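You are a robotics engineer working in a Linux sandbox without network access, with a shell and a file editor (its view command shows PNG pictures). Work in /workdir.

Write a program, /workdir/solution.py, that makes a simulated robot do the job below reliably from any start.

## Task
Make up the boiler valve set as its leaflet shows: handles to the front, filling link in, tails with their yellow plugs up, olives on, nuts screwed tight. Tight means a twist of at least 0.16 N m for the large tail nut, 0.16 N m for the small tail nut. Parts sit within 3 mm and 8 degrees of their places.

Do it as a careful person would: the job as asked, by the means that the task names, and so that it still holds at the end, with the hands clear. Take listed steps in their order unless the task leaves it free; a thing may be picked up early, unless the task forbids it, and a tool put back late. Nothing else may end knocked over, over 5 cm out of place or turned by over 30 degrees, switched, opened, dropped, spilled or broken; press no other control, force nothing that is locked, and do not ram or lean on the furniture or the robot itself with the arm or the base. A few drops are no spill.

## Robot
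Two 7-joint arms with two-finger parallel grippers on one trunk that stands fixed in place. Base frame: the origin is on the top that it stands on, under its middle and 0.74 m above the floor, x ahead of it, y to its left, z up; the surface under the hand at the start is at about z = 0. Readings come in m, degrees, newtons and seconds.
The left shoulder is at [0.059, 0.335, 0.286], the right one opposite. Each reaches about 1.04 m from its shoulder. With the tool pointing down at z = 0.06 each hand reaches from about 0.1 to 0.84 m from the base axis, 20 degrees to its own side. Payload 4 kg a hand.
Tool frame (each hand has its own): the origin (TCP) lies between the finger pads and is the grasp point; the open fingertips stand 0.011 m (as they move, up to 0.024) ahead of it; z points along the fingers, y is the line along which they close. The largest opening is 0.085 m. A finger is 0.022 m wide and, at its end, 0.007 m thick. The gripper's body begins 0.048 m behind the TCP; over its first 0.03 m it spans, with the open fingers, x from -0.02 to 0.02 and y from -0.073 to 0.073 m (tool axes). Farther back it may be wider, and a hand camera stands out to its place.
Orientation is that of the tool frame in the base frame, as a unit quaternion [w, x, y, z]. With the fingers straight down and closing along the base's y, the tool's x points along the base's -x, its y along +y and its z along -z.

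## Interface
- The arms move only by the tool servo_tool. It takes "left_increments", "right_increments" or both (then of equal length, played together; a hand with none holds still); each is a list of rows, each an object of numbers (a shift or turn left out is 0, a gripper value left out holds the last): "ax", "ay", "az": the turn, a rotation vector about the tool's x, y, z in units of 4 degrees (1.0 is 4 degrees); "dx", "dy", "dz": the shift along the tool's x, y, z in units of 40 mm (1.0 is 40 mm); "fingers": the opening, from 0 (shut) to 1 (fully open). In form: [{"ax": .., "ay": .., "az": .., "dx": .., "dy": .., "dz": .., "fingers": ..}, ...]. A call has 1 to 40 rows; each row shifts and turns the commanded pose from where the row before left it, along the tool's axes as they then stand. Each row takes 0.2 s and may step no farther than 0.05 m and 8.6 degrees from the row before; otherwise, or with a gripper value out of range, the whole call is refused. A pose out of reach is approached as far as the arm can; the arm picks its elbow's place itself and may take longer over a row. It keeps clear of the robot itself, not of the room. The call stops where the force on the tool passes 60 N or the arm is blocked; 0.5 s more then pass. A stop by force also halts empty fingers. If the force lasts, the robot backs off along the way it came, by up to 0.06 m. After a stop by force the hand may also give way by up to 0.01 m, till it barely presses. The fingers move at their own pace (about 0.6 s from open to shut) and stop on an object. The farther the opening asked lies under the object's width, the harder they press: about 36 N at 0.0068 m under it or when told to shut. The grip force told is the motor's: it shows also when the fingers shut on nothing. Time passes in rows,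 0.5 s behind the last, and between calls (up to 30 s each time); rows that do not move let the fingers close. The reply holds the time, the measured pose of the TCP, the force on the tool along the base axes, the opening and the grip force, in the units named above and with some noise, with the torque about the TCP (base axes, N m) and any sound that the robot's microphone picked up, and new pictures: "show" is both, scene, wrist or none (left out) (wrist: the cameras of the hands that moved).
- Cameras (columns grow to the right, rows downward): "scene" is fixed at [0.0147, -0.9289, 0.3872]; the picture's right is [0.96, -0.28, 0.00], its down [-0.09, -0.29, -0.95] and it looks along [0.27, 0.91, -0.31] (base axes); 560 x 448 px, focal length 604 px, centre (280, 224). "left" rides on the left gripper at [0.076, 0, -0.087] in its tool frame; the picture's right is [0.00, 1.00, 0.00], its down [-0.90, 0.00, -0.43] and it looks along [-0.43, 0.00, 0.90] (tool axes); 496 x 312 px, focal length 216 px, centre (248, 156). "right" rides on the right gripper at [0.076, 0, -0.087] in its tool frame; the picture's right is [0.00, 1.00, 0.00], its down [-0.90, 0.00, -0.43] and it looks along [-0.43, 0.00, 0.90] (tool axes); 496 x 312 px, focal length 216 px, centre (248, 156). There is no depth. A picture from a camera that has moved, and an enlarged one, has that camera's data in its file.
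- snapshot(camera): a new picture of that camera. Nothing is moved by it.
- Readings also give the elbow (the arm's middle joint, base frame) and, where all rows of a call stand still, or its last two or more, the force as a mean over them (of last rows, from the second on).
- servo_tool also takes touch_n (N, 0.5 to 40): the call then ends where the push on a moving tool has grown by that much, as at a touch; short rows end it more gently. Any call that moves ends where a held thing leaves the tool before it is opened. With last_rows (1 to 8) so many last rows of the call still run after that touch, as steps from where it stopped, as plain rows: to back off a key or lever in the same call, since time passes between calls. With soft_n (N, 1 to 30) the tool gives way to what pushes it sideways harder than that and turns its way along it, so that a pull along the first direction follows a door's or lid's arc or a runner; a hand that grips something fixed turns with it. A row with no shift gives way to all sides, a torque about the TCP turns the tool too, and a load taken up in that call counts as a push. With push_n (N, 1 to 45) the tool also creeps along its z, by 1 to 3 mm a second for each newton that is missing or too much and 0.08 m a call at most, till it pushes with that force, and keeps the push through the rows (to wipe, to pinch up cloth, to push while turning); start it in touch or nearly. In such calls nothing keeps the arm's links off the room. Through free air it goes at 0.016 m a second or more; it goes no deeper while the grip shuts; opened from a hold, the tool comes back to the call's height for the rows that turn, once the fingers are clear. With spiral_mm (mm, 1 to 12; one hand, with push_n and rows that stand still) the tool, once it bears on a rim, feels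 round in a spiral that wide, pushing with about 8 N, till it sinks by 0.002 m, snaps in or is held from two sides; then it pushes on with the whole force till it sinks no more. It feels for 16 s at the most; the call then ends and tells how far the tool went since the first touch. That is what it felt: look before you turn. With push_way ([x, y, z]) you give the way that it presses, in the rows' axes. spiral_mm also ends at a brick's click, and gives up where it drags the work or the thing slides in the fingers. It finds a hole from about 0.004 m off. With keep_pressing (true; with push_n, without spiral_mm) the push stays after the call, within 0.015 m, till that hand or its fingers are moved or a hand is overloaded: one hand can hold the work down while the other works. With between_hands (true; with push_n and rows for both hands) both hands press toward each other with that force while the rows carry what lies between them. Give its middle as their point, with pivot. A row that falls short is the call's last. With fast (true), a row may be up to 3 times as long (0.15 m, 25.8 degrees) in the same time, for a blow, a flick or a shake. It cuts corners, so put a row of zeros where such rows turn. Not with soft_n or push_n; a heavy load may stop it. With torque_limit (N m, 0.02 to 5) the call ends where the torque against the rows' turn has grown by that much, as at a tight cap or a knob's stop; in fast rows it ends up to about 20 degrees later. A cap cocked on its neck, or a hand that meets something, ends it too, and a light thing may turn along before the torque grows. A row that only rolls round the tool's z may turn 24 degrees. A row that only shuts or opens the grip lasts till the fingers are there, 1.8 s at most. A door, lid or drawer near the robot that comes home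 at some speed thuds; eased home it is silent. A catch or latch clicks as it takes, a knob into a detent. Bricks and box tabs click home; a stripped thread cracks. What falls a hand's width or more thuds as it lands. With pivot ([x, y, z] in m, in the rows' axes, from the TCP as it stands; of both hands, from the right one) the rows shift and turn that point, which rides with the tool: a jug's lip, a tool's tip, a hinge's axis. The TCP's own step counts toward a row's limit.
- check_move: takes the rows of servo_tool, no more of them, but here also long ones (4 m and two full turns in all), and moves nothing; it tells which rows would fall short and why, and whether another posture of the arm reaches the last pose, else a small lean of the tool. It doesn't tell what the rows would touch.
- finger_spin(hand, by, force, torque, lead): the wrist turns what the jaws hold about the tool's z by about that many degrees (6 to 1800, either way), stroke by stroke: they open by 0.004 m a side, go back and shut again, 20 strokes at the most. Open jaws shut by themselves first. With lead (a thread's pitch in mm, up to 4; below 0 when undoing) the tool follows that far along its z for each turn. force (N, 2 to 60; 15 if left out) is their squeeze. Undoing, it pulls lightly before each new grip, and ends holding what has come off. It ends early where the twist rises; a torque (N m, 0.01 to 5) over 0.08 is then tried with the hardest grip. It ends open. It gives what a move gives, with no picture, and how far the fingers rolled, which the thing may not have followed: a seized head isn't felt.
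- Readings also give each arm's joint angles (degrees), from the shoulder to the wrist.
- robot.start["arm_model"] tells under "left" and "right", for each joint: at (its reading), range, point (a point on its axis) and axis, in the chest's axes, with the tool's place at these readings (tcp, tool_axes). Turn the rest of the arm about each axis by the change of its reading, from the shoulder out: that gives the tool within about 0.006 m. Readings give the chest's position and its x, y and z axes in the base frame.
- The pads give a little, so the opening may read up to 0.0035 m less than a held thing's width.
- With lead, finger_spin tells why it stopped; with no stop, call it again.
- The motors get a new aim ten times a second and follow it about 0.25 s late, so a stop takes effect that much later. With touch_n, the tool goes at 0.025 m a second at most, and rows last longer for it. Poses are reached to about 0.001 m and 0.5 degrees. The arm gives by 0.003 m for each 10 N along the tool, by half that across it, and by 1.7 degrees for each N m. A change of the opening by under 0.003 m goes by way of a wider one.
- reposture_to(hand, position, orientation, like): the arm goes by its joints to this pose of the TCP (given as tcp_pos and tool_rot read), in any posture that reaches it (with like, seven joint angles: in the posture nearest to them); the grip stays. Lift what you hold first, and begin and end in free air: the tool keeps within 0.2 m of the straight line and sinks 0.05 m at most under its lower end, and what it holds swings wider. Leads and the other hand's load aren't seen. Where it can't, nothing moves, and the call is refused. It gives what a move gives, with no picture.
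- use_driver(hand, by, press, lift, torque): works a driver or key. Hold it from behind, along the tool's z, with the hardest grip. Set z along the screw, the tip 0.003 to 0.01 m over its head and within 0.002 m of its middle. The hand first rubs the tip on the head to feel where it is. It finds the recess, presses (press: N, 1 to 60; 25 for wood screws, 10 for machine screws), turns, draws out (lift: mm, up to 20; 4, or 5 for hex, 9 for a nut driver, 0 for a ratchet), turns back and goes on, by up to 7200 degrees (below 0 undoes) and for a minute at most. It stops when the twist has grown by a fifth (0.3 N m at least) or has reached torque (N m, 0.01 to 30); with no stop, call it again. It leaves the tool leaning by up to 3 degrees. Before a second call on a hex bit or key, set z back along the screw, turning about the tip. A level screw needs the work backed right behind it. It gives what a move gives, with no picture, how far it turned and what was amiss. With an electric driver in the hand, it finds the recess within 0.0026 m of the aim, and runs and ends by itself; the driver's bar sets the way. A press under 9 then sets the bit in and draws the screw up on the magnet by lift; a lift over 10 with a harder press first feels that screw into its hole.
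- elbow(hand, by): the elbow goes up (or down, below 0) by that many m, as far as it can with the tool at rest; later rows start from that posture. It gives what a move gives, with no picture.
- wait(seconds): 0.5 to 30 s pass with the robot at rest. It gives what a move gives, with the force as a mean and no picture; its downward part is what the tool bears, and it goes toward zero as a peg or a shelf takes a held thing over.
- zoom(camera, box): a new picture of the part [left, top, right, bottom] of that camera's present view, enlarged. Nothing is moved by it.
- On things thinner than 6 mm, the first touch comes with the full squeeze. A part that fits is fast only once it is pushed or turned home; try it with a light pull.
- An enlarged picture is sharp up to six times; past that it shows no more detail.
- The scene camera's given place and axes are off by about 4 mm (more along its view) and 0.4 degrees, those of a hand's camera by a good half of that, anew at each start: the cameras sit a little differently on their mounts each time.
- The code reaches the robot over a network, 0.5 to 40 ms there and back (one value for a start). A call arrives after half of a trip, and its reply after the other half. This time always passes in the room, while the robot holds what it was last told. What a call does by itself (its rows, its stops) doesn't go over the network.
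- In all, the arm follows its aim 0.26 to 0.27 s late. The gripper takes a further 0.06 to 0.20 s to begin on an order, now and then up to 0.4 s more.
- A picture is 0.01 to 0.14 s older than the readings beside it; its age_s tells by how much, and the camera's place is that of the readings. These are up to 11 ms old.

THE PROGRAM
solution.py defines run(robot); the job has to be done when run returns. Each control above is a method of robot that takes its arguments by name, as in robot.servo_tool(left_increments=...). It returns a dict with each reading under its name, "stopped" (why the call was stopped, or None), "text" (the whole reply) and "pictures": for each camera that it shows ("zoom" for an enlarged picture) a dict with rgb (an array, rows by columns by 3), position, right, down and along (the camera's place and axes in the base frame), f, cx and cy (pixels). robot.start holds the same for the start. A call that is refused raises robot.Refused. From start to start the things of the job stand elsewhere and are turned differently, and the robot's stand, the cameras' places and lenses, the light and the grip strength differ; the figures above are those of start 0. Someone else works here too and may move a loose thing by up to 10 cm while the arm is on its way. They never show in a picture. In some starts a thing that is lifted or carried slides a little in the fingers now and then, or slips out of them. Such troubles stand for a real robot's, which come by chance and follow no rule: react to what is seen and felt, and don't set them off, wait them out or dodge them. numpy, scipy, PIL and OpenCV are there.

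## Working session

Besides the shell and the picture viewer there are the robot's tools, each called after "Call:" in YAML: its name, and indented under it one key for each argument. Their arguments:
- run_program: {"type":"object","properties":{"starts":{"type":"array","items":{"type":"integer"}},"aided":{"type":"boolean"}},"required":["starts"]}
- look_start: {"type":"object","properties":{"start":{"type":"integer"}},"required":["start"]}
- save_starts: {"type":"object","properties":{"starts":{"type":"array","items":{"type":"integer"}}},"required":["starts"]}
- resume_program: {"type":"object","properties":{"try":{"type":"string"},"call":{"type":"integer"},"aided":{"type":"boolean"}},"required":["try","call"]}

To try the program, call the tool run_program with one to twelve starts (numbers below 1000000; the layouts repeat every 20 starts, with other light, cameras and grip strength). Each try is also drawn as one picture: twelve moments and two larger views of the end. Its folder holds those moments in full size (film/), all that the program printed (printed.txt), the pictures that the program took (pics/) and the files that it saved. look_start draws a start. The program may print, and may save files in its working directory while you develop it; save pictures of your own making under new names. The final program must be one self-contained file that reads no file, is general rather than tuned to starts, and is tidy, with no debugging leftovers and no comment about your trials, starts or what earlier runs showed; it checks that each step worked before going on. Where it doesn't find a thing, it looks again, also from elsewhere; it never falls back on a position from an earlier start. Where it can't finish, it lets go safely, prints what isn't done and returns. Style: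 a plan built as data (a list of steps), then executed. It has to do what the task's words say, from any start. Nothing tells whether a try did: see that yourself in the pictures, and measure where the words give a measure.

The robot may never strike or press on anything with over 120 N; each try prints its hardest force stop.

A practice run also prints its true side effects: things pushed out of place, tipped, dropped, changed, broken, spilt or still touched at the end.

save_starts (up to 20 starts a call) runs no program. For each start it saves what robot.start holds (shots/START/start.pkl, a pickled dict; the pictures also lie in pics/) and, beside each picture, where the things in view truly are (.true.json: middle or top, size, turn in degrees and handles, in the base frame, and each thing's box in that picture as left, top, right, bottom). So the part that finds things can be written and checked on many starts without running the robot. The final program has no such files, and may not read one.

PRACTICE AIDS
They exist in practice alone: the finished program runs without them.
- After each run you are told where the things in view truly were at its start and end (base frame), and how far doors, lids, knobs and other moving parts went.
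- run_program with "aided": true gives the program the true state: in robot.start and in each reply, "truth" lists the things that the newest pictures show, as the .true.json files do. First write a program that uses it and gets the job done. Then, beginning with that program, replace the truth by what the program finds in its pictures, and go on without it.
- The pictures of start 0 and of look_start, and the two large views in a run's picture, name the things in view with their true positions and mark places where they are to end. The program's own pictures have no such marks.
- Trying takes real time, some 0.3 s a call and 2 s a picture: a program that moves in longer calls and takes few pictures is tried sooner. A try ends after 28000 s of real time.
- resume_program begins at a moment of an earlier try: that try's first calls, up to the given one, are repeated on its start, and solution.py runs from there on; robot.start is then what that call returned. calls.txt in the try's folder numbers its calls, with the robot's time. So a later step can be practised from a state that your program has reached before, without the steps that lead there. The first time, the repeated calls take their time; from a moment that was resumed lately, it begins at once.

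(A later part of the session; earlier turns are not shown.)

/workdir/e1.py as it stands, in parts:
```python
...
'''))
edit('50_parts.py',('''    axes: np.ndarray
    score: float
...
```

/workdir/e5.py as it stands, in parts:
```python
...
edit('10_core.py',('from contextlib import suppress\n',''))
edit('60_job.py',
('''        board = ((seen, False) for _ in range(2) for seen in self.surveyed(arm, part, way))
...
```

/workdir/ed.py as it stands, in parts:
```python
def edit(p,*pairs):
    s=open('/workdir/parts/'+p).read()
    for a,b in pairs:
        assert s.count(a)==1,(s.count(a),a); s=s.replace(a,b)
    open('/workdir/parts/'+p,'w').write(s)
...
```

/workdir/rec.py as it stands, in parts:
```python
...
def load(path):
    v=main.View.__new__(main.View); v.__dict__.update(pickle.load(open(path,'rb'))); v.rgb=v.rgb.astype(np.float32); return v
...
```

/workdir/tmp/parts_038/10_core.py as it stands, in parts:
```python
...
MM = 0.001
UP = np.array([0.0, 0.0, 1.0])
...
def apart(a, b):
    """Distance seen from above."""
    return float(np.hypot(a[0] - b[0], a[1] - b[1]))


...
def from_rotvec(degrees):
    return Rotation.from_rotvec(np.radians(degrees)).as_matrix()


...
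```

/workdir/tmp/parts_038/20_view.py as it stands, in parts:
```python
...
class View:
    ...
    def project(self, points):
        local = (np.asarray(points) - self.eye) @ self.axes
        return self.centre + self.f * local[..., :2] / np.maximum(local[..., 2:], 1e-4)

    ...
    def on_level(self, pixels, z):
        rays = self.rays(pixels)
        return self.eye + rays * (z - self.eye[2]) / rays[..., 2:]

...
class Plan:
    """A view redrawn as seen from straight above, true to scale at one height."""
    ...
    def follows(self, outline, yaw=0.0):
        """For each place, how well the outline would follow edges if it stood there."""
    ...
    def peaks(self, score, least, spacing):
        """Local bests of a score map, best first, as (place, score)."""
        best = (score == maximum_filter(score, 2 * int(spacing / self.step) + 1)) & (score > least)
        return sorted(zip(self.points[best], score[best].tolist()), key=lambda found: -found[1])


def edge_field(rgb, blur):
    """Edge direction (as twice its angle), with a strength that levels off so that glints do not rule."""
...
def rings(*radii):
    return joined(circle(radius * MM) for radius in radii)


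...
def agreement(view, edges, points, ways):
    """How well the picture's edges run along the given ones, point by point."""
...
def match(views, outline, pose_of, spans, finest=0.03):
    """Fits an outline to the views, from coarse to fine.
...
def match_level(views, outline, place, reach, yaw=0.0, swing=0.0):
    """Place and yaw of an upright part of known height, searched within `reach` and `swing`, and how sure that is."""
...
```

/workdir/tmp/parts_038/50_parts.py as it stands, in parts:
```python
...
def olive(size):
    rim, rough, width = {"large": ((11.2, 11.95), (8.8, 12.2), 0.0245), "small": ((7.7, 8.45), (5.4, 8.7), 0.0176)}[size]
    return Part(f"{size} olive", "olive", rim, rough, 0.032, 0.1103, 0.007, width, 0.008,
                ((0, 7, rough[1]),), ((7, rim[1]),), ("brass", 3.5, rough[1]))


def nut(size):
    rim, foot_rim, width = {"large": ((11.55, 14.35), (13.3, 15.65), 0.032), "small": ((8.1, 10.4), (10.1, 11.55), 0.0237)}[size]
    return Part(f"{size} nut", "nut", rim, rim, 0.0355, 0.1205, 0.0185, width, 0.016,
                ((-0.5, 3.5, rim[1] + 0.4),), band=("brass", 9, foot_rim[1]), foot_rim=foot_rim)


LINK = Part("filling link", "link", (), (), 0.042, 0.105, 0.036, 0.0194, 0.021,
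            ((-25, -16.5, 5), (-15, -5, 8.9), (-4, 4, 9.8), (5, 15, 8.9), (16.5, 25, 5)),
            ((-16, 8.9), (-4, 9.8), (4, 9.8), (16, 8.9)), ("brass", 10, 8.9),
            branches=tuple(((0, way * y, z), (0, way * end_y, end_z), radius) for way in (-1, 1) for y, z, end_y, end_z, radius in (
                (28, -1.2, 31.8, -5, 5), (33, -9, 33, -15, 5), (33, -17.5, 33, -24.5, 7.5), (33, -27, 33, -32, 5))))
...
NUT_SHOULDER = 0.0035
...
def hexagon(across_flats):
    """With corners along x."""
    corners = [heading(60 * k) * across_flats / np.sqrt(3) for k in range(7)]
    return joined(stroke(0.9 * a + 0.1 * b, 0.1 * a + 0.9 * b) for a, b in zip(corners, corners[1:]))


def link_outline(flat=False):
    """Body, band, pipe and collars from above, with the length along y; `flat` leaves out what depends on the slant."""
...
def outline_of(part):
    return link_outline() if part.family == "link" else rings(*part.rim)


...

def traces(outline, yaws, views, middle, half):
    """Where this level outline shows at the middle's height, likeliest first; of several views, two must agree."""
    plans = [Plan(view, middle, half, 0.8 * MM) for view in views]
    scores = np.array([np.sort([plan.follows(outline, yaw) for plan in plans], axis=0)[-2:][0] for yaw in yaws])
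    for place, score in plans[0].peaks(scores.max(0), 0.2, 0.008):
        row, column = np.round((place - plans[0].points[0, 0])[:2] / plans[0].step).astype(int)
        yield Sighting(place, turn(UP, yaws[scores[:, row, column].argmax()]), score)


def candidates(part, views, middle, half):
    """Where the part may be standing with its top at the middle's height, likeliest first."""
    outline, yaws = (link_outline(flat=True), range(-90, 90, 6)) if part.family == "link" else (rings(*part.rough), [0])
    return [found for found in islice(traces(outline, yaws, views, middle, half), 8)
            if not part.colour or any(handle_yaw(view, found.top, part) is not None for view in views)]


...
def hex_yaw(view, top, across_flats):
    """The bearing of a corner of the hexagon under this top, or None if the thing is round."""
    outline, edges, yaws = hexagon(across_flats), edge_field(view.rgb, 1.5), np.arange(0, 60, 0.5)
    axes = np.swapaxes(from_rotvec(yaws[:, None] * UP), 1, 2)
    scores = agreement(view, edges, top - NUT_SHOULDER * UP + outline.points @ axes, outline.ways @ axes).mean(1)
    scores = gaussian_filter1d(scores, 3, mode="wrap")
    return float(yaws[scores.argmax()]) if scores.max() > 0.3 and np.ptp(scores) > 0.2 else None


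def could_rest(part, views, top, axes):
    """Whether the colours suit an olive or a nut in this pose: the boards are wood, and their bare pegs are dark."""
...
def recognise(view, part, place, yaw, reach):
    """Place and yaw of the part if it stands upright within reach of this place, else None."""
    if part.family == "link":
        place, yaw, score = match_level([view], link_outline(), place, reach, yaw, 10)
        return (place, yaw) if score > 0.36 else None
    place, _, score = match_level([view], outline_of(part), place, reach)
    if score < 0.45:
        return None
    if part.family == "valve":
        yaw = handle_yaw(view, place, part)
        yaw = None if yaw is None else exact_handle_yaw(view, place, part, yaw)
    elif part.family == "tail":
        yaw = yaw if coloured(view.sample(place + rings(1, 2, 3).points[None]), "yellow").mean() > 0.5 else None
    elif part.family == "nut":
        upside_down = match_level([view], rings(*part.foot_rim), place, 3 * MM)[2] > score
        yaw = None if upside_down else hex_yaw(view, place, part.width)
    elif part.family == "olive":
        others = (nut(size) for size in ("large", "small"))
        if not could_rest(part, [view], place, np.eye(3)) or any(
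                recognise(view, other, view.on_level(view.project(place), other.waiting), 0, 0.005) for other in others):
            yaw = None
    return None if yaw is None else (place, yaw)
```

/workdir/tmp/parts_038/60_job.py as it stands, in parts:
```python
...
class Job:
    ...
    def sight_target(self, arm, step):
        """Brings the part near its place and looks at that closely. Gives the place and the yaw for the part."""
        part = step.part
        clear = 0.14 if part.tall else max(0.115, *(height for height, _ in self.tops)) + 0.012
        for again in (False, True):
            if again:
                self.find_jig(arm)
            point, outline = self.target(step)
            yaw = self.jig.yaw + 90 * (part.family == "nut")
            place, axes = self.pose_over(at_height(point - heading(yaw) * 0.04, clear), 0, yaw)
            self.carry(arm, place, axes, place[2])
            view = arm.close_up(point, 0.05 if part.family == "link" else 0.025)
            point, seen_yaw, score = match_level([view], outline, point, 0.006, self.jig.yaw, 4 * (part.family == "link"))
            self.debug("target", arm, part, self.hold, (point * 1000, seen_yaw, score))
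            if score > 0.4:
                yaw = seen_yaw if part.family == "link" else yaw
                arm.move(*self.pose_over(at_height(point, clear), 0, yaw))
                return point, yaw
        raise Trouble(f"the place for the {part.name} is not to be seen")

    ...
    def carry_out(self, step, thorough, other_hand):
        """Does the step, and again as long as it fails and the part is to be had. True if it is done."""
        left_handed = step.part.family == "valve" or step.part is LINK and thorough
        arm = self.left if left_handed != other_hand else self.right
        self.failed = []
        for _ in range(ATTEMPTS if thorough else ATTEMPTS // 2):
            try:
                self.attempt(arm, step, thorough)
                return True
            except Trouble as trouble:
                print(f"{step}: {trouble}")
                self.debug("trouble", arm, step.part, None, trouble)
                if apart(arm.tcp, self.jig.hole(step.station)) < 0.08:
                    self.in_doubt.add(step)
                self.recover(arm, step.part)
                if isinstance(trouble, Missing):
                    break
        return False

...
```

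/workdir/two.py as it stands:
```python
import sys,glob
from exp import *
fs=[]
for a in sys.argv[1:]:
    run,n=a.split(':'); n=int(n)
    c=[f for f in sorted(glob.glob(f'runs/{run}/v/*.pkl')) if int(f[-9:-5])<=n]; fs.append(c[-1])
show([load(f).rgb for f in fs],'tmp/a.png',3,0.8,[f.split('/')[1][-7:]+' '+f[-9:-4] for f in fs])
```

View /workdir/tmp/a.png

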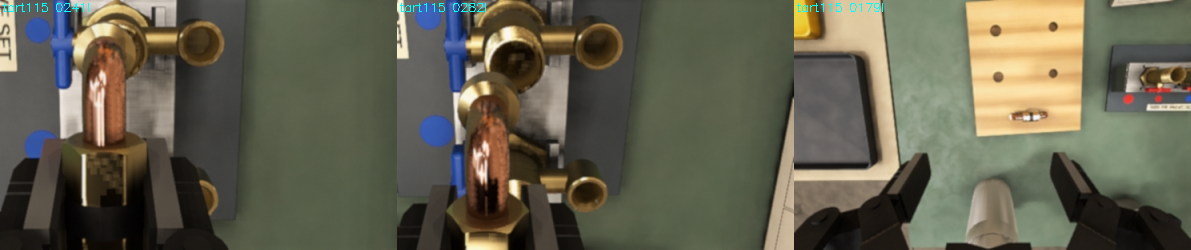

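```bash
cd /workdir; cat > t31.py <<'E'
from exp import *
import glob
def vs(run,ns): return [load(glob.glob(f'runs/{run}/v/{n:04d}?.pkl')[0]) for n in ns]
for ns in ((34,36,38),(177,179,181),(187,189,191)):
    V=vs('038_start115',ns)
    c=candidates(LINK,V,np.array([0.33,0.33,LINK.waiting]),(0.22,0.3))
    print(ns,[(np.round(s.top[:2]*1000).tolist(),round(s.yaw),round(float(s.score),2)) for s in c])
    for v in V:
        t=np.array([0.260,0.251,0.042]); print('   ',np.round(v.eye*1000),[ (np.round(r[0][:2]*1000).tolist(),round(r[2],2)) for r in [match_level([v],link_outline(f),t,0.006,3,10) for f in (True,False)]])
E
OMP_NUM_THREADS=1 python3 t31.py; cat parts/20_view.py | sed -n 60,191p
```

```text
(34, 36, 38) []
    [391. 237. 394.] [([253.0, 249.0], 0.23), ([259.0, 250.0], 0.23)]
    [311. 328. 394.] [([262.0, 251.0], 0.32), ([259.0, 250.0], 0.32)]
    [391. 417. 393.] [([257.0, 250.0], 0.2), ([260.0, 250.0], 0.18)]
(177, 179, 181) []
    [390. 238. 394.] [([261.0, 251.0], 0.25), ([259.0, 251.0], 0.27)]
    [308. 328. 392.] [([262.0, 251.0], 0.31), ([259.0, 250.0], 0.34)]
    [389. 420. 395.] [([259.0, 250.0], 0.2), ([260.0, 250.0], 0.18)]
(187, 189, 191) []
    [391. 239. 395.] [([261.0, 251.0], 0.27), ([259.0, 251.0], 0.27)]
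    [312. 329. 395.] [([262.0, 251.0], 0.32), ([259.0, 250.0], 0.32)]
    [392. 418. 393.] [([260.0, 249.0], 0.13), ([261.0, 249.0], 0.14)]

class Plan:
    """A view redrawn as seen from straight above, true to scale at one height."""

    def __init__(self, view, middle, half, step):
        xs, ys = (np.arange(-h, h + step / 2, step) for h in np.broadcast_to(half, 2))
        self.step = step
        self.points = np.asarray(middle) + np.stack(np.meshgrid(xs, ys, [0.0], indexing="ij"), axis=-1)[:, :, 0]
        self.rgb = np.clip(view.sample(self.points), 0, 255)
        self.seen = view.inside(view.project(self.points))
        self.edges = edge_field(self.rgb, 1.0) * self.seen[..., None]

    def follows(self, outline, yaw=0.0):
        """For each place, how well the outline would follow edges if it stood there."""
        points, ways = (rows @ turn(UP, yaw).T for rows in (outline.points / self.step, outline.ways))
        reach = int(np.abs(points[:, :2]).max()) + 3
        along, across = (np.exp(-(np.arange(-reach, reach + 1) - points[:, [k]]) ** 2) for k in (0, 1))
        twice = 2 * np.arctan2(ways[:, [1]], -ways[:, [0]])
        kernels = ((along * wave(twice)).T @ across / (np.pi * len(points)) for wave in (np.cos, np.sin))
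        return sum(cv2.filter2D(self.edges[..., k], -1, kernel.astype(np.float32), borderType=cv2.BORDER_CONSTANT)
                   for k, kernel in enumerate(kernels))

    def peaks(self, score, least, spacing):
        """Local bests of a score map, best first, as (place, score)."""
        best = (score == maximum_filter(score, 2 * int(spacing / self.step) + 1)) & (score > least)
        return sorted(zip(self.points[best], score[best].tolist()), key=lambda found: -found[1])


def edge_field(rgb, blur):
    """Edge direction (as twice its angle), with a strength that levels off so that glints do not rule."""
    smooth = cv2.GaussianBlur(np.sqrt(np.maximum(rgb, 0) + 8), (0, 0), blur)
    du, dv = (cv2.Scharr(smooth, cv2.CV_32F, *order) * blur / 32 for order in ((1, 0), (0, 1)))
    strength = (du * du + dv * dv).sum(-1)
    twice = np.stack([(du * du - dv * dv).sum(-1), 2 * (du * dv).sum(-1)], axis=-1)
    return (twice / (np.sqrt(strength + 0.01) * (np.sqrt(strength) + 0.5))[..., None]).astype(np.float32)


class Outline:
    """Points on a part's edges with the edges' directions, in the part's own frame."""

    def __init__(self, points, ways):
        self.points, self.ways = np.asarray(points, float), np.asarray(ways, float)

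    def only(self, keep):
        return Outline(self.points[keep], self.ways[keep])

    def moved(self, shift, axes=np.eye(3)):
        return Outline(np.asarray(shift) + self.points @ axes.T, self.ways @ axes.T)


def joined(outlines):
    outlines = list(outlines)
    return Outline(np.vstack([each.points for each in outlines]), np.vstack([each.ways for each in outlines]))


def circle(radius, count=60):
    angles = np.linspace(0, 2 * np.pi, count, endpoint=False)
    cos, sin = np.cos(angles), np.sin(angles)
    return Outline(radius * np.c_[cos, sin, 0 * cos], np.c_[-sin, cos, 0 * cos])


def rings(*radii):
    return joined(circle(radius * MM) for radius in radii)


def stroke(start, end, count=12):
    start, end = np.asarray(start, float), np.asarray(end, float)
    way = (end - start) / np.linalg.norm(end - start)
    return Outline(np.linspace(start, end, count), np.tile(way, (count, 1)))


def agreement(view, edges, points, ways):
    """How well the picture's edges run along the given ones, point by point."""
    pixels = view.project(points)
    du, dv = np.moveaxis(view.project(points + ways * 0.2 * MM) - pixels, -1, 0)
    grid = (pixels - 0.5).astype(np.float32).reshape(-1, pixels.shape[-2], 2)
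    found = cv2.remap(edges, grid[..., 0], grid[..., 1], cv2.INTER_LINEAR).reshape(pixels.shape)
    return (found[..., 0] * (dv * dv - du * du) - found[..., 1] * 2 * du * dv) / (du * du + dv * dv + 1e-12)


def match(views, outline, pose_of, spans, finest=0.03):
    """Fits an outline to the views, from coarse to fine.

    pose_of turns rows of parameters, scaled so that 1 moves the outline by about a millimetre, into
    places and axes. The search covers +-spans. Gives the best parameters and their score (0 to 1).
    """
    spans = np.asarray(spans, float)
    best = np.zeros((1, len(spans)))
    pixel = np.linalg.norm(pose_of(best)[0][0] - views[0].eye) / views[0].f / MM
    step = max(0.3, (np.prod(2 * spans) / 6000) ** (1 / len(spans)))
    offsets = [np.arange(-np.ceil(span / step), np.ceil(span / step) + 1) for span in spans]
    blur = None
    while True:
        if blur != (blur := max(1.0, 0.6 * step / pixel)):
            fields = [edge_field(view.rgb, blur) for view in views]
        grid = np.stack(np.meshgrid(*offsets), axis=-1).reshape(-1, len(spans))
        trials = (best[:, None] + grid * step).reshape(-1, len(spans))
        places, axes = pose_of(trials)
        axes = np.swapaxes(axes, -1, -2)
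        points, ways = np.broadcast_arrays(places[:, None] + outline.points @ axes, outline.ways @ axes)
        scores = np.mean([agreement(view, edges, points, ways).mean(-1) for view, edges in zip(views, fields)], axis=0)
        order = np.argsort(-scores)
        if step < finest:
            return trials[order[0]], float(scores[order[0]])
        best = trials[order[:1]]
        for trial in trials[order[:300]]:
            if len(best) < (5 if step > 0.2 else 1) and np.abs(best - trial).max(1).min() > 2.5 * step:
                best = np.r_[best, [trial]]
        step, offsets = step / 2, [np.arange(-2, 3)] * len(spans)


def match_level(views, outline, place, reach, yaw=0.0, swing=0.0):
    """Place and yaw of an upright part of known height, searched within `reach` and `swing`, and how sure that is."""
    scale = np.degrees(MM / np.abs(outline.points[:, :2]).max())

    def pose_of(rows):
        yaws = yaw + scale * rows[:, 2:].sum(1, keepdims=True)
        return place + np.c_[rows[:, :2], np.zeros(len(rows))] * MM, from_rotvec(yaws * UP)

    best, score = match(views, outline, pose_of, [reach / MM] * 2 + [swing / scale] * (swing > 0))
    return place + np.r_[best[:2], 0] * MM, yaw + scale * best[2:].sum(), score


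HUES = {"red": (0, 12, 0.28), "blue": (222, 20, 0.3), "green": (150, 25, 0.5), "yellow": (43, 16, 0.62),
        "brass": (38, 32, 0.22), "copper": (15, 13, 0.2), "wood": (33, 17, 0.25)}


def coloured(rgb, colour):
    """Which pixels have this colour."""
    middle, spread, least = HUES[colour]
    hue, saturation, value = np.moveaxis(cv2.cvtColor(np.clip(rgb, 0, 255).astype(np.float32), cv2.COLOR_RGB2HSV), -1, 0)
    return (np.abs(wrap(hue - middle)) < spread) & (saturation > least) & (value > 35)
```

```bash
cd /workdir; python3 two.py 038_start121:414 038_start121:422 038_start121:545; cat > t32.py <<'E'
from exp import *
import glob,re
rows=[]
for d in sorted(glob.glob('runs/03[68]_start*')):
    for l in open(d+'/dbg.txt'):
        m=re.match(r'#(\d+) t\d+ (\w+) olive confirm .*?\] \(array\(\[([^\]]*)\]\), (None)?',l)
        if not m: continue
        v=load(glob.glob(f'{d}/v/{int(m[1]):04d}?.pkl')[0]); top=np.array([float(x) for x in m[3].split(',')])/1000; p=olive(m[2])
        place,_,s=match_level([v],outline_of(p),top,0.008)
        if s<0.40: continue
        rv=[]
        for size in('large','small'):
            o=nut(size); pl,_,sc=match_level([v],outline_of(o),v.on_level(v.project(place),o.waiting),0.005); rv+= [round(sc,2), hex_yaw(v,pl,o.width) is not None, round(match_level([v],rings(*o.foot_rim),pl,3*MM)[2],2)]
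        print(d[-3:],m[1],m[2][0],'rej' if m[4] else 'ok ',round(s,2),rv,'rest',could_rest(p,[v],place,np.eye(3)))
E
OMP_NUM_THREADS=1 python3 t32.py > tmp/t32.txt; grep -c ok tmp/t32.txt; grep -c rej tmp/t32.txt; grep "^121" tmp/t32.txt; grep "ok" tmp/t32.txt | sort -k5,5 | head -12; grep rej tmp/t32.txt | sort -k5,5r | head -14
```

```text
100
184
121 414 l rej 0.58 [0.72, True, 0.54, 0.31, False, 0.43] rest True
121 417 l rej 0.59 [0.68, True, 0.5, 0.32, False, 0.37] rest True
121 422 l ok  0.62 [0.36, False, 0.25, 0.81, False, 0.54] rest True
121 533 l rej 0.59 [0.74, True, 0.54, 0.3, False, 0.44] rest True
121 536 l rej 0.6 [0.36, False, 0.29, 0.78, True, 0.54] rest True
121 539 l rej 0.6 [0.69, True, 0.49, 0.34, False, 0.38] rest True
121 545 l ok  0.81 [0.42, False, 0.24, 0.62, False, 0.6] rest True
121 574 s rej 0.64 [0.35, False, 0.28, 0.72, True, 0.5] rest True
121 577 s ok  0.59 [0.14, False, 0.13, 0.29, False, 0.2] rest True
121 605 s rej 0.69 [0.35, False, 0.28, 0.76, True, 0.51] rest True
121 608 s ok  0.78 [0.17, False, 0.16, 0.38, False, 0.24] rest True
121 641 l rej 0.62 [0.72, True, 0.52, 0.33, False, 0.42] rest True
121 644 l rej 0.6 [0.36, False, 0.28, 0.8, True, 0.51] rest True
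121 647 l ok  0.58 [0.69, False, 0.51, 0.32, False, 0.43] rest True
121 667 l rej 0.58 [0.72, True, 0.54, 0.33, False, 0.41] rest True
121 670 l rej 0.59 [0.35, False, 0.28, 0.8, True, 0.51] rest True
121 673 l rej 0.6 [0.66, True, 0.46, 0.31, False, 0.38] rest True
121 679 l ok  0.71 [0.36, False, 0.22, 0.52, False, 0.53] rest True
102 522 l ok  0.47 [0.33, False, 0.25, 0.39, False, 0.39] rest True
103 401 s ok  0.54 [0.15, False, 0.12, 0.35, False, 0.25] rest True
116 417 s ok  0.54 [0.15, False, 0.14, 0.27, False, 0.16] rest True
114 338 l ok  0.55 [0.37, False, 0.23, 0.53, False, 0.52] rest True
114 375 s ok  0.57 [0.16, False, 0.15, 0.29, False, 0.19] rest True
105 724 l ok  0.58 [0.29, False, 0.18, 0.43, False, 0.49] rest True
121 647 l ok  0.58 [0.69, False, 0.51, 0.32, False, 0.43] rest True
109 367 s ok  0.59 [0.17, False, 0.14, 0.34, False, 0.21] rest True
113 379 s ok  0.59 [0.14, False, 0.1, 0.4, False, 0.24] rest True
121 577 s ok  0.59 [0.14, False, 0.13, 0.29, False, 0.2] rest True
103 365 s ok  0.6 [0.16, False, 0.12, 0.37, False, 0.27] rest True
101 613 s ok  0.61 [0.15, False, 0.15, 0.28, False, 0.19] rest True
119 364 s rej 0.79 [0.34, False, 0.28, 0.83, True, 0.47] rest True
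119 397 s rej 0.78 [0.33, False, 0.28, 0.83, True, 0.47] rest True
117 373 s rej 0.76 [0.36, False, 0.28, 0.82, True, 0.49] rest True
117 376 s rej 0.76 [0.34, False, 0.27, 0.81, True, 0.46] rest True
117 418 s rej 0.76 [0.36, False, 0.28, 0.82, True, 0.48] rest True
119 361 s rej 0.76 [0.33, False, 0.28, 0.77, True, 0.45] rest True
108 405 s rej 0.75 [0.35, False, 0.29, 0.78, True, 0.51] rest True
117 421 s rej 0.75 [0.34, False, 0.26, 0.78, True, 0.45] rest True
119 394 s rej 0.75 [0.32, False, 0.26, 0.78, True, 0.46] rest True
100 423 s rej 0.74 [0.34, False, 0.25, 0.83, True, 0.5] rest True
100 381 s rej 0.73 [0.34, False, 0.25, 0.82, True, 0.51] rest True
101 610 s rej 0.73 [0.35, False, 0.28, 0.79, True, 0.5] rest True
101 650 s rej 0.73 [0.35, False, 0.29, 0.8, True, 0.5] rest True
108 326 l rej 0.71 [0.74, True, 0.47, 0.33, False, 0.43] rest True
```

View /workdir/tmp/a.png

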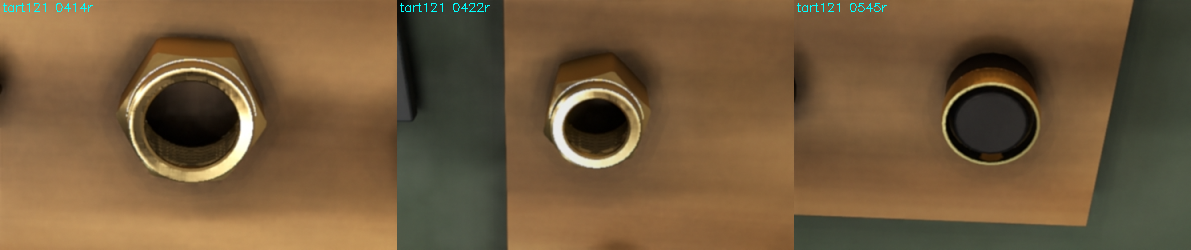

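```bash
cd /workdir; python3 - <<'E'
import re
ok=[];rej=[]
for l in open('tmp/t32.txt'):
    m=re.match(r'(\d+) (\d+) (\w) (\w+) +([\d.]+) \[(.*)\] rest (\w+)',l); s=float(m[5]); r=eval('['+m[6]+']')
    k=0 if r[0]>r[3] else 3
    (ok if m[4]=='ok' else rej).append((round(r[k]-s,2),round(r[k]-r[k+2],2),s,r[k],r[k+1],m[1],m[2],m[3],m[7]))
print(*sorted(ok)[-8:],sep='\n'); print(); print(*sorted(rej)[:14],sep='\n')
E
cat > t33.py <<'E'
from exp import *
import glob,re
from scipy.ndimage import gaussian_filter1d
out=[]
for d in sorted(glob.glob('runs/03[68]_start*')):
    for l in open(d+'/dbg.txt'):
        m=re.match(r'#(\d+) t\d+ (\w+) nut confirm .*?\] \(array\(\[([^\]]*)\]\), (None)?',l)
        if not m: continue
        v=load(glob.glob(f'{d}/v/{int(m[1]):04d}?.pkl')[0]); top=np.array([float(x) for x in m[3].split(',')])/1000; p=nut(m[2])
        place,_,s=match_level([v],outline_of(p),top,0.008)
        outline, edges, yaws = hexagon(p.width), edge_field(v.rgb, 1.5), np.arange(0, 60, 0.5)
        axes = np.swapaxes(from_rotvec(yaws[:, None] * UP), 1, 2)
        sc = gaussian_filter1d(agreement(v, edges, place - NUT_SHOULDER * UP + outline.points @ axes, outline.ways @ axes).mean(1),3,mode='wrap')
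        out.append((round(float(sc.max()),2),round(float(np.ptp(sc)),2),round(s,2),d[-3:],m[1],m[2][0],'rej' if m[4] else 'ok'))
print(len(out)); print(*sorted(out)[:14],sep='\n'); print([o for o in out if o[-1]=='rej'])
E
OMP_NUM_THREADS=1 python3 t33.py
```

```text
(-0.1, -0.01, 0.62, 0.52, False, '123', '447', 'l', 'True')
(-0.1, 0.01, 0.61, 0.51, False, '104', '452', 'l', 'True')
(-0.1, 0.06, 0.66, 0.56, False, '102', '347', 'l', 'True')
(-0.08, 0.0, 0.47, 0.39, False, '102', '522', 'l', 'True')
(-0.07, -0.02, 0.62, 0.55, False, '103', '331', 'l', 'True')
(-0.02, 0.01, 0.55, 0.53, False, '114', '338', 'l', 'True')
(0.11, 0.18, 0.58, 0.69, False, '121', '647', 'l', 'True')
(0.19, 0.27, 0.62, 0.81, False, '121', '422', 'l', 'True')

(-0.02, 0.03, 0.42, 0.4, False, '102', '519', 'l', 'False')
(0.01, 0.32, 0.76, 0.77, True, '119', '361', 's', 'True')
(0.02, 0.09, 0.62, 0.64, True, '113', '414', 's', 'True')
(0.02, 0.27, 0.67, 0.69, True, '117', '453', 'l', 'True')
(0.03, 0.07, 0.59, 0.62, True, '113', '376', 's', 'True')
(0.03, 0.27, 0.71, 0.74, True, '108', '326', 'l', 'True')
(0.03, 0.27, 0.75, 0.78, True, '108', '405', 's', 'True')
(0.03, 0.28, 0.67, 0.7, True, '117', '330', 'l', 'True')
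(0.03, 0.32, 0.75, 0.78, True, '119', '394', 's', 'True')
(0.03, 0.33, 0.75, 0.78, True, '117', '421', 's', 'True')
(0.04, 0.1, 0.62, 0.66, True, '113', '411', 's', 'True')
(0.04, 0.15, 0.64, 0.68, True, '103', '398', 's', 'True')
(0.04, 0.36, 0.79, 0.83, True, '119', '364', 's', 'True')
(0.05, 0.12, 0.61, 0.66, True, '103', '362', 's', 'True')
111
(0.01, 0.01, 0.01, '114', '571', 's', 'rej')
(0.01, 0.01, 0.02, '109', '780', 'l', 'rej')
(0.01, 0.02, 0.01, '114', '662', 's', 'rej')
(0.02, 0.02, 0.02, '109', '487', 'l', 'rej')
(0.16, 0.03, 0.39, '121', '900', 's', 'rej')
(0.22, 0.07, 0.3, '121', '897', 's', 'rej')
(0.38, 0.05, 0.3, '114', '665', 's', 'rej')
(0.38, 0.12, 0.35, '108', '683', 's', 'rej')
(0.45, 0.06, 0.32, '113', '693', 's', 'rej')
(0.47, 0.18, 0.59, '107', '572', 's', 'rej')
(0.49, 0.27, 0.71, '112', '833', 'l', 'ok')
(0.5, 0.27, 0.69, '106', '646', 's', 'ok')
(0.51, 0.19, 0.66, '121', '946', 's', 'rej')
(0.51, 0.23, 0.68, '116', '780', 'l', 'ok')
[(0.47, 0.18, 0.59, '107', '572', 's', 'rej'), (0.38, 0.12, 0.35, '108', '683', 's', 'rej'), (0.02, 0.02, 0.02, '109', '487', 'l', 'rej'), (0.01, 0.01, 0.02, '109', '780', 'l', 'rej'), (0.45, 0.06, 0.32, '113', '693', 's', 'rej'), (0.01, 0.01, 0.01, '114', '571', 's', 'rej'), (0.01, 0.02, 0.01, '114', '662', 's', 'rej'), (0.38, 0.05, 0.3, '114', '665', 's', 'rej'), (0.22, 0.07, 0.3, '121', '897', 's', 'rej'), (0.16, 0.03, 0.39, '121', '900', 's', 'rej'), (0.51, 0.19, 0.66, '121', '946', 's', 'rej')]
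```

```bash
cd /workdir; cat > t34.py <<'E'
from exp import *
import glob,re
from multiprocessing import Pool
def one(d):
    l=next(l for l in open(d+'/dbg.txt') if 'link confirm' in l and 'None' not in l); top=np.array([float(x) for x in re.search(r'\(array\(\[([^\]]*)\]',l)[1].split(',')])/1000
    fs=[f for f in sorted(glob.glob(d+'/v/*l.pkl'))][5:8]; V=[load(f) for f in fs]
    plans=[Plan(v,np.array([0.33,0.33,LINK.waiting]),(0.22,0.3),0.8*MM) for v in V]
    S=np.array([np.sort([p.follows(link_outline(True),y) for p in plans],axis=0) for y in range(-90,90,6)])
    out=[d[-3:]]
    for name,sc in (('2nd',S[:,1]),('best',S[:,2]),('mean2',S[:,1:].mean(1))):
        pk=plans[0].peaks(sc.max(0),0.1,0.008)
        r=next((i for i,(p,s) in enumerate(pk) if apart(p,top)<0.008),None)
        out.append((name,r,r is not None and round(pk[r][1],2),round(max(s for p,s in pk if apart(p,top)>0.03),2)))
    return out
with Pool(6) as P:
    for o in P.map(one,sorted(glob.glob('runs/03[68]_start*'))): print(*o)
E
OMP_NUM_THREADS=1 python3 t34.py; cat > t35.py <<'E'
from exp import *
import glob,re
from scipy.ndimage import gaussian_filter1d
out=[]
for l in open('tmp/t32.txt'):
    m=re.match(r'(\d+) (\d+) (\w) (\w+) +([\d.]+) \[(.*)\] rest (\w+)',l); r=eval('['+m[6]+']')
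    if m[4]!='ok': continue
    d=glob.glob(f'runs/03[68]_start{m[1]}')[0]; n=int(m[2]); v=load(glob.glob(f'{d}/v/{n:04d}?.pkl')[0])
    line=next(x for x in open(d+'/dbg.txt') if x.startswith(f'#{n} ') and 'confirm' in x); top=np.array([float(x) for x in re.search(r'\(array\(\[([^\]]*)\]',line)[1].split(',')])/1000
    for k,size in((0,'large'),(3,'small')):
        if r[k]<0.45 or r[k+2]>r[k]: continue
        p=nut(size); place=match_level([v],outline_of(p),v.on_level(v.project(top),p.waiting),0.008)[0]
        outline, edges, yaws = hexagon(p.width), edge_field(v.rgb, 1.5), np.arange(0, 60, 0.5)
        axes = np.swapaxes(from_rotvec(yaws[:, None] * UP), 1, 2)
        sc = gaussian_filter1d(agreement(v, edges, place - NUT_SHOULDER * UP + outline.points @ axes, outline.ways @ axes).mean(1),3,mode='wrap')
        out.append((round(float(np.ptp(sc)),2),round(float(sc.max()),2),m[1],n))
print(len(out),sorted(out)[-8:])
E
OMP_NUM_THREADS=1 python3 t35.py
```

```text
100 ('2nd', 0, 0.24, 0.16) ('best', 0, 0.29, 0.22) ('mean2', 0, 0.25, 0.16)
101 ('2nd', 0, 0.24, 0.15) ('best', 0, 0.37, 0.22) ('mean2', 0, 0.28, 0.15)
102 ('2nd', 0, 0.24, 0.17) ('best', 0, 0.35, 0.3) ('mean2', 0, 0.26, 0.21)
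103 ('2nd', 0, 0.27, 0.16) ('best', 0, 0.42, 0.22) ('mean2', 0, 0.31, 0.17)
104 ('2nd', 0, 0.22, 0.16) ('best', 0, 0.3, 0.25) ('mean2', 0, 0.22, 0.17)
105 ('2nd', 0, 0.25, 0.16) ('best', 0, 0.35, 0.22) ('mean2', 0, 0.25, 0.17)
106 ('2nd', 0, 0.23, 0.14) ('best', 0, 0.37, 0.2) ('mean2', 0, 0.26, 0.16)
107 ('2nd', 0, 0.26, 0.18) ('best', 0, 0.39, 0.22) ('mean2', 0, 0.27, 0.18)
108 ('2nd', 0, 0.34, 0.16) ('best', 0, 0.41, 0.25) ('mean2', 0, 0.35, 0.18)
109 ('2nd', 0, 0.23, 0.15) ('best', 0, 0.34, 0.23) ('mean2', 0, 0.23, 0.16)
110 ('2nd', 0, 0.27, 0.17) ('best', 0, 0.39, 0.23) ('mean2', 0, 0.29, 0.17)
111 ('2nd', 0, 0.21, 0.17) ('best', 0, 0.25, 0.21) ('mean2', 0, 0.21, 0.18)
112 ('2nd', 0, 0.22, 0.17) ('best', 0, 0.36, 0.21) ('mean2', 0, 0.23, 0.18)
113 ('2nd', 0, 0.2, 0.16) ('best', 0, 0.26, 0.24) ('mean2', 0, 0.21, 0.19)
114 ('2nd', 0, 0.26, 0.18) ('best', 0, 0.34, 0.24) ('mean2', 0, 0.26, 0.2)
115 ('2nd', 0, 0.19, 0.14) ('best', 0, 0.24, 0.21) ('mean2', 0, 0.19, 0.14)
116 ('2nd', 0, 0.24, 0.14) ('best', 0, 0.36, 0.21) ('mean2', 0, 0.25, 0.15)
117 ('2nd', 0, 0.21, 0.16) ('best', 0, 0.28, 0.23) ('mean2', 0, 0.22, 0.16)
118 ('2nd', 0, 0.22, 0.17) ('best', 0, 0.3, 0.23) ('mean2', 0, 0.24, 0.19)
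119 ('2nd', 0, 0.27, 0.16) ('best', 0, 0.35, 0.24) ('mean2', 0, 0.29, 0.17)
120 ('2nd', 0, 0.26, 0.16) ('best', 0, 0.36, 0.22) ('mean2', 0, 0.27, 0.17)
121 ('2nd', 0, 0.2, 0.15) ('best', 0, 0.33, 0.24) ('mean2', 0, 0.21, 0.16)
122 ('2nd', 0, 0.2, 0.15) ('best', 0, 0.27, 0.22) ('mean2', 0, 0.21, 0.16)
123 ('2nd', 0, 0.31, 0.15) ('best', 0, 0.39, 0.24) ('mean2', 0, 0.33, 0.15)
33 [(0.1, 0.51, '123', 352), (0.1, 0.53, '106', 329), (0.11, 0.32, '107', 438), (0.11, 0.5, '114', 338), (0.13, 0.4, '104', 452), (0.15, 0.37, '122', 318), (0.19, 0.54, '121', 647), (0.19, 0.59, '121', 422)]
```

```bash
cd /workdir; grep -h "link target" runs/03[68]_start*/dbg.txt | sed -E 's/.*np.float64\((-?[0-9]\.[0-9]{2})[^)]*\), ([0-9.]{4}).*/\1@\2/' | sort -n | tr '\n' ' '; echo; grep -h "tail target" runs/03[68]_start*/dbg.txt | sed -E 's/.*, (np.float64\()?(-?[0-9]\.[0-9]{2})[^,]*, ([0-9.]{4}).*/\2/' | sort -n | uniq | tr '\n' ' '; echo; grep -c "link down" runs/03[68]_start*/dbg.txt | sed 's/.*://' | tr '\n' ' '; echo; for f in valve link tail olive nut; do echo $f $(grep -h "$f hover" runs/03[68]_start*/dbg.txt | wc -l) $(grep -h "$f gripped" runs/03[68]_start*/dbg.txt | wc -l); done; for f in valve link tail olive nut; do echo $f slide; grep -h "$f slide" runs/03[68]_start*/dbg.txt | sed -E 's/.*, ([0-9.]{4})[0-9]*\)$/\1/' | sort | head -12| tr '\n' ' '; done; echo; grep -h "nut tight" runs/03[68]_start*/dbg.txt | sed -E 's/.*array\(\[(.*)\]\), ([0-9.]{4}).*/\1 \2/' | tr -d , | awk '{d=sqrt($1*$1+$2*$2); printf "%.1f@%s\n", d,$4}' | sort -n | tail -8 | tr '\n' ' '; echo; grep -h " seated" runs/03[68]_start*/dbg.txt | sed -E 's/^#[0-9]+ t[0-9]+ //; s/ seated.*array\(\[/ /; s/\]\), (np.float64\()?/ /; s/\).*//' | tr -d , | awk '{n=NF; d=sqrt($(n-3)^2+$(n-2)^2); k=$(n-4); if(d>m[k])m[k]=d; y=$n<0?-$n:$n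; if(y>w[k])w[k]=y} END{for(k in m)print k,m[k],w[k]}' | head
```

```text
-0.83@0.57 -0.48@0.59 -0.37@0.59 -0.36@0.60 -0.33@0.60 -0.29@0.61 -0.28@0.52 -0.22@0.47 -0.20@0.59 -0.11@0.42 -0.01@0.57 0.02@0.55 0.06@0.44 0.09@0.52 0.10@0.50 0.11@0.52 0.12@0.52 0.19@0.58 0.20@0.48 0.21@0.53 0.21@0.60 0.28@0.38 0.43@0.53 0.51@0.60 0.60@0.39 0.63@0.50 
-0.34 -0.30 -0.26 -0.20 -0.16 -0.15 -0.13 -0.12 -0.09 -0.08 -0.05 -0.04 #329 t485 large tail target w22.0 F[-0.1, 0.4, -0.9] (array([335.51,  28.55, 103.3 ]), np.float64(0.0), 0.6242718662658502) #357 t517 small tail target w15.0 F[-0.5, -0.9, 0.0] (array([335.12, -37.26, 103.3 ]), np.float64(0.0), 0.653241284914859) #383 t547 small tail target w15.0 F[-0.5, -1.1, 0.0] (array([ 335.44, -102.48,  103.3 ]), np.float64(0.0), 0.696972381817522) #415 t582 large tail target w21.8 F[-0.8, -0.3, -0.5] (array([ 335.46, -168.4 ,  103.3 ]), np.float64(0.0), 0.6784412128358714) 0.01 0.02 0.07 0.12 0.13 0.16 0.20 
1 1 1 1 1 1 1 1 1 1 1 1 1 1 1 2 1 1 1 1 1 1 1 1 
valve 98 103
link 24 28
tail 103 96
olive 103 99
nut 96 99
valve slide
0.40 0.44 0.46 0.47 0.48 0.48 0.51 0.52 0.52 0.53 0.53 0.54 link slide
0.30 0.32 0.34 0.35 0.35 0.35 0.36 0.36 0.37 0.37 0.38 0.38 tail slide
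0.27 0.31 0.31 0.31 0.32 0.32 0.38 0.38 0.38 0.38 0.39 0.39 olive slide
0.22 0.34 0.38 0.39 0.40 0.40 0.41 0.41 0.41 0.42 0.44 0.45 nut slide
0.34 0.35 0.36 0.38 0.38 0.39 0.44 0.45 0.45 0.48 0.54 0.55 
0.9@0.46 0.9@0.49 1.0@0.40 1.0@0.40 1.0@0.40 1.0@0.41 1.0@0.46 1.3@0.46 
tail 1.56179 
seated  0.0]
link 1.40577 1.1866500691961666
valve 1.42225 4.485964871161411
```

```bash
cd /workdir; python3 - <<'E'
from ed import *
edit('50_parts.py',
('''def traces(outline, yaws, views, middle, half):''','''def traces(outline, yaws, views, middle, half, least=0.2):'''),
('''plans[0].peaks(scores.max(0), 0.2, 0.008)''','''plans[0].peaks(scores.max(0), least, 0.008)'''),
('''    outline, yaws = (link_outline(flat=True), range(-90, 90, 6)) if part.family == "link" else (rings(*part.rough), [0])
    return [found for found in islice(traces(outline, yaws, views, middle, half), 8)
''','''    outline, yaws, least = (link_outline(flat=True), range(-90, 90, 6), 0.16) if part is LINK else (rings(*part.rough), [0], 0.2)
    return [found for found in islice(traces(outline, yaws, views, middle, half, least), 8)
'''),
('''np.ptp(scores) > 0.2 else''','''np.ptp(scores) > 0.17 else'''),
('''    elif part.family == "olive":
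        others = (nut(size) for size in ("large", "small"))
        if not could_rest(part, [view], place, np.eye(3)) or any(
                recognise(view, other, view.on_level(view.project(place), other.waiting), 0, 0.005) for other in others):
            yaw = None
''','''    elif part.family == "olive":
        for other in (nut("large"), nut("small")):
            over = view.on_level(view.project(place), other.waiting)
            if match_level([view], outline_of(other), over, 0.005)[2] > score or recognise(view, other, over, 0, 0.005):
                return None
        yaw = yaw if could_rest(part, [view], place, np.eye(3)) else None
'''))
edit('60_job.py',
('''self.jig.yaw, 4 * (part.family == "link"))''','''self.jig.yaw, 1.5 * (part is LINK))'''),
('''            if score > 0.4:
                yaw = seen_yaw''','''            if score > (0.28 if part is LINK else 0.4):
                yaw = seen_yaw'''))
E
sed -i 's/part\.family == "link"/part is LINK/g; s/step\.part is LINK/step.part is LINK/' parts/*.py; python3 build.py; python3 mk.py final; python3 -m pyflakes solution.py 2>&1 | head; sed -n 1,140p solution.py
```

```text
python3.13: No module named pyflakes
"""Makes up the boiler valve set: valves, filling link, tails, olives and nuts, in the leaflet's order."""
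from copy import copy
from dataclasses import dataclass
from functools import cache
from itertools import chain, combinations, groupby, islice, product

import cv2
import numpy as np
from scipy.ndimage import distance_transform_edt, gaussian_filter1d, maximum_filter
from scipy.optimize import least_squares
from scipy.spatial.transform import Rotation

MM = 0.001
UP = np.array([0.0, 0.0, 1.0])


class Trouble(Exception):
    """A step did not come out as it should."""


class Missing(Trouble):
    """A part was looked for everywhere and not found."""


# ---------------------------------------------------------------- geometry

def turn(axis, degrees):
    axis = np.asarray(axis, float)
    return Rotation.from_rotvec(axis / np.linalg.norm(axis) * np.radians(degrees)).as_matrix()


def down(yaw, pitch=0.0):
    """Tool axes with the fingers down and the camera towards `yaw` degrees, pitched about the closing axis."""
    return turn(UP, yaw) @ np.diag([1.0, -1.0, -1.0]) @ turn((0, 1, 0), pitch)


def heading(degrees):
    return np.array([np.cos(np.radians(degrees)), np.sin(np.radians(degrees)), 0.0])


def bearing(vector):
    return float(np.degrees(np.arctan2(vector[1], vector[0])))


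def wrap(degrees, period=360.0):
    return (degrees + period / 2) % period - period / 2


def at_height(point, z):
    return np.array([point[0], point[1], z])


def apart(a, b):
    """Distance seen from above."""
    return float(np.hypot(a[0] - b[0], a[1] - b[1]))


def unit(vectors):
    return vectors / np.maximum(np.linalg.norm(vectors, axis=-1, keepdims=True), 1e-9)


def rotvec(axes):
    return np.degrees(Rotation.from_matrix(axes).as_rotvec())


def from_rotvec(degrees):
    return Rotation.from_rotvec(np.radians(degrees)).as_matrix()


def yaw_and_lean(axes):
    """Splits tool axes into the turn about the vertical and the lean (a rotation vector) that follows it."""
    across = np.cross(-UP, axes[:, 2])
    lean = from_rotvec(across * np.degrees(np.arccos(np.clip(-axes[2, 2], -1, 1))) / max(np.linalg.norm(across), 1e-9))
    yaw = bearing((lean.T @ axes)[:, 0])
    return yaw, rotvec(down(yaw).T @ axes)


# ---------------------------------------------------------------- pictures

CAMERA_PLACE = np.array([0.0757, 0.0, -0.0873])
CAMERA_AXES = turn((0, 1, 0), -25.5) @ np.array([[0.0, -1.0, 0.0], [1.0, 0.0, 0.0], [0.0, 0.0, 1.0]])


class View:
    """A hand camera's picture with its pose; `mount` corrects the camera's seat (shift and turn)."""

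    def __init__(self, picture, tcp, width, mount):
        told = np.stack([picture["right"], picture["down"], picture["along"]], axis=1)
        self.tool = Rotation.from_matrix(told).as_matrix() @ CAMERA_AXES.T
        self.tcp, self.width = np.array(tcp), width
        self.rgb = np.asarray(picture["rgb"], np.float32)
        self.f, self.centre = picture["f"], np.array([picture["cx"], picture["cy"]])
        self.seat(mount)

    def seat(self, mount):
        self.eye = self.tcp + self.tool @ (CAMERA_PLACE + mount[:3])
        self.axes = self.tool @ from_rotvec(mount[3:]) @ CAMERA_AXES

    def project(self, points):
        local = (np.asarray(points) - self.eye) @ self.axes
        return self.centre + self.f * local[..., :2] / np.maximum(local[..., 2:], 1e-4)

    def rays(self, pixels):
        flat = (np.asarray(pixels, float) - self.centre) / self.f
        return np.concatenate([flat, np.ones(flat.shape[:-1] + (1,))], axis=-1) @ self.axes.T

    def on_level(self, pixels, z):
        rays = self.rays(pixels)
        return self.eye + rays * (z - self.eye[2]) / rays[..., 2:]

    def inside(self, pixels, margin=1.0):
        rows, columns = self.rgb.shape[:2]
        return np.all((pixels > margin) & (pixels < np.array([columns, rows]) - margin), axis=-1)

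    def crop(self, point, radius, grain):
        """The part of the picture around the point, shrunk till a pixel spans `grain` there."""
        span = np.linalg.norm(point - self.eye) / self.f
        scale, middle = min(1.0, span / grain), self.project(point)
        size = np.array(self.rgb.shape[1::-1])
        left, top = np.clip(middle - 1.3 * radius / span, 0, size - 16).astype(int)
        right, bottom = np.clip(middle + 1.3 * radius / span, (left + 16, top + 16), size).astype(int)
        part = copy(self)
        part.rgb = cv2.resize(self.rgb[top:bottom, left:right], None, fx=scale, fy=scale, interpolation=cv2.INTER_AREA)
        part.f, part.centre = self.f * scale, (self.centre - (left, top)) * scale
        return part

    def sample(self, points, image=None):
        """Colours at the given points in space."""
        pixels = (self.project(points) - 0.5).astype(np.float32)
        grid = pixels.reshape(-1, pixels.shape[-2], 2)
        image = self.rgb if image is None else image
        values = cv2.remap(image, grid[..., 0], grid[..., 1], cv2.INTER_CUBIC, borderMode=cv2.BORDER_REPLICATE)
        return values.reshape(pixels.shape[:-1] + image.shape[2:])


class Plan:
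    """A view redrawn as seen from straight above, true to scale at one height."""

    def __init__(self, view, middle, half, step):
        xs, ys = (np.arange(-h, h + step / 2, step) for h in np.broadcast_to(half, 2))
```

```bash
cd /workdir; cat parts/40_jig.py; cat > unused.py <<'E'
import ast,re,collections,sys
s=open('/workdir/solution.py').read(); t=ast.parse(s)
names=collections.Counter(n.id for n in ast.walk(t) if isinstance(n,ast.Name) and isinstance(n.ctx,ast.Load)); attrs=collections.Counter(n.attr for n in ast.walk(t) if isinstance(n,ast.Attribute) and isinstance(n.ctx,ast.Load))
for n in ast.walk(t):
    if isinstance(n,(ast.FunctionDef,ast.ClassDef)) and not names[n.name] and not attrs[n.name] and not n.name.startswith('__'): print('unused def',n.name)
    if isinstance(n,(ast.Import,ast.ImportFrom)):
        for a in n.names:
            if not names[a.asname or a.name]: print('unused import',a.name)
    if isinstance(n,ast.Attribute) and isinstance(n.ctx,ast.Store) and not attrs[n.attr]: print('unused attr',n.attr)
    if isinstance(n,ast.FunctionDef):
        loads={x.id for x in ast.walk(n) if isinstance(x,ast.Name) and isinstance(x.ctx,ast.Load)}
        for x in ast.walk(n):
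            if isinstance(x,ast.Name) and isinstance(x.ctx,ast.Store) and x.id not in loads and x.id!='_': print('unused local',n.name,x.id)
        for a in n.args.args:
            if a.arg not in loads and a.arg!='self': print('unused arg',n.name,a.arg)
for n in t.body:
    if isinstance(n,ast.Assign):
        for x in ast.walk(n.targets[0]):
            if isinstance(x,ast.Name) and not names[x.id]: print('unused const',x.id)
print(len(s.splitlines()),'lines; longest',max(map(len,s.splitlines())))
E
python3 unused.py; grep -n "#" solution.py | grep -v -- "-----" | cut -c1-170
```

```text
# ---------------------------------------------------------------- the jig

JIG_TOP = 0.050
HOLE_PITCH = 0.066
HOLE_RADII = (0.0146, 0.0126, 0.0126, 0.0146)


@dataclass
class Jig:
    """`yaw` points from the jig's front to its back; its holes count from the left."""
    middle: np.ndarray
    yaw: float

    def hole(self, number):
        return self.middle + heading(self.yaw + 90) * (1.5 - number) * HOLE_PITCH


def spot_jig(view, tops):
    """The jig by the row of round tops that its four places show (height and outline of each), or None."""
    maps = []
    for height, outline in tops:
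        plan = Plan(view, at_height(view.eye, height), (0.25, 0.3), MM)
        maps.append(np.sqrt(np.maximum(plan.follows(outline), 0)))
    best, found = 0.0, None
    for yaw in np.arange(-45, 45, 0.5):
        total = 0
        for number, scores in enumerate(maps):
            dx, dy = Jig(np.zeros(3), yaw).hole(number)[:2] / plan.step
            total = total + cv2.warpAffine(scores, np.array([[1, 0, -dy], [0, 1, -dx]]), scores.shape[::-1])
        if total.max() > best:
            best, found = total.max(), Jig(at_height(plan.points.reshape(-1, 3)[total.argmax()], JIG_TOP), yaw)
    return found if best > 2.2 else None


def hole_middle(view, place, radius):
    """The pixel at the middle of one of the jig's holes, from its dark-to-light rim; None if it is hidden."""
    spokes = circle(1.0, count=72).points
    grey, pixel = view.rgb.mean(-1), np.linalg.norm(place - view.eye) / view.f
    fit = np.r_[place[:2], radius]
    for span in (8 * MM, 3 * MM, 2 * MM):
        steps = np.linspace(-span, span, 81)
        points = at_height(fit, JIG_TOP) + spokes[:, None] * (fit[2] + steps)[:, None]
        rise = gaussian_filter1d(view.sample(points, grey), 0.25 * MM / (steps[1] - steps[0]), axis=1, order=1)
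        usable = view.inside(view.project(points)).all(1) & (rise.max(1) > 0.3 * np.median(rise.max(1)))
        if usable.sum() < 60:
            return None
        rim = points[np.arange(len(points)), rise.argmax(1)][usable, :2]
        result = least_squares(lambda v: (np.linalg.norm(rim - v[:2], axis=1) - v[2]) / MM, fit,
                               loss="cauchy", f_scale=0.2, x_scale=MM)
        fit = result.x
    if np.mean(np.abs(result.fun) * MM < 0.55 * pixel) < 0.8 or abs(fit[2] - radius) > 1.5 * pixel:
        return None
    return view.project(at_height(fit, JIG_TOP))


def calibrate(views, jig):
    """Finds the camera's seat on the hand and the jig's place together, from views of the jig from all sides."""
    def jig_of(values):
        return Jig(np.r_[values[6:8], JIG_TOP], values[8])

    def misfit(values):
        for view in views:
            view.seat(values[:6])
        errors = [(view.project(jig_of(values).hole(number)) - pixel) / 0.15 for view, number, pixel in sightings]
        return np.r_[np.ravel(errors), values[:3] / (3 * MM), values[3:6] / 0.5]

    values = np.r_[np.zeros(6), jig.middle[:2], jig.yaw]
    for _ in range(2):
        sightings = [(view, number, hole_middle(view, jig_of(values).hole(number), radius))
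                     for view in views for number, radius in enumerate(HOLE_RADII)]
        sightings = [sighting for sighting in sightings if sighting[2] is not None]
        if len(sightings) < 2 * len(views):
            raise Trouble("the jig's holes cannot be made out")
        result = least_squares(misfit, values, loss="soft_l1", x_scale=[MM] * 3 + [0.3] * 3 + [MM, MM, 0.3])
        values = result.x
        misfit(values)
    return values[:6], jig_of(values)
unused def run
1761 lines; longest 149
1050:# The rounds in which a stage's steps are tried: whether the search is thorough, and whether the hands change roles.
1060:# How much narrower than a part the fingers may close on it, and how far the hand may lean to stand it on the table.
1063:# Boxes (x, y from the jig; half sizes; height) that cover the wall, the leaning leaflet and the crate.
1152:    # getting about
1237:    # finding
1374:    # handling
1561:    # fitting
1694:    # the steps
```

```bash
cd /workdir; cat > t36.py <<'E'
from exp import *
import glob,re,collections
from multiprocessing import Pool
def one(d):
    out=[]
    for l in open(d+'/dbg.txt'):
        m=re.match(r'#(\d+) t\d+ (\w+) (olive|nut) confirm .*?\] \(array\(\[([^\]]*)\]\), (None)?',l)
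        if not m: continue
        v=load(glob.glob(f'{d}/v/{int(m[1]):04d}?.pkl')[0]); top=np.array([float(x) for x in m[4].split(',')])/1000; p=(olive if m[3]=='olive' else nut)(m[2])
        r=recognise(v,p,top,0,0.008)
        out.append((d[-3:],m[1],p.name,not m[5],bool(r)))
    return out
with Pool(6) as P: R=sum(P.map(one,sorted(glob.glob('runs/03[68]_start*'))),[])
print(len(R),[r for r in R if r[3]!=r[4]])
E
OMP_NUM_THREADS=1 python3 t36.py
```

```text
401 [('121', '422', 'large olive', True, False), ('121', '647', 'large olive', True, False), ('121', '946', 'small nut', False, True)]
```

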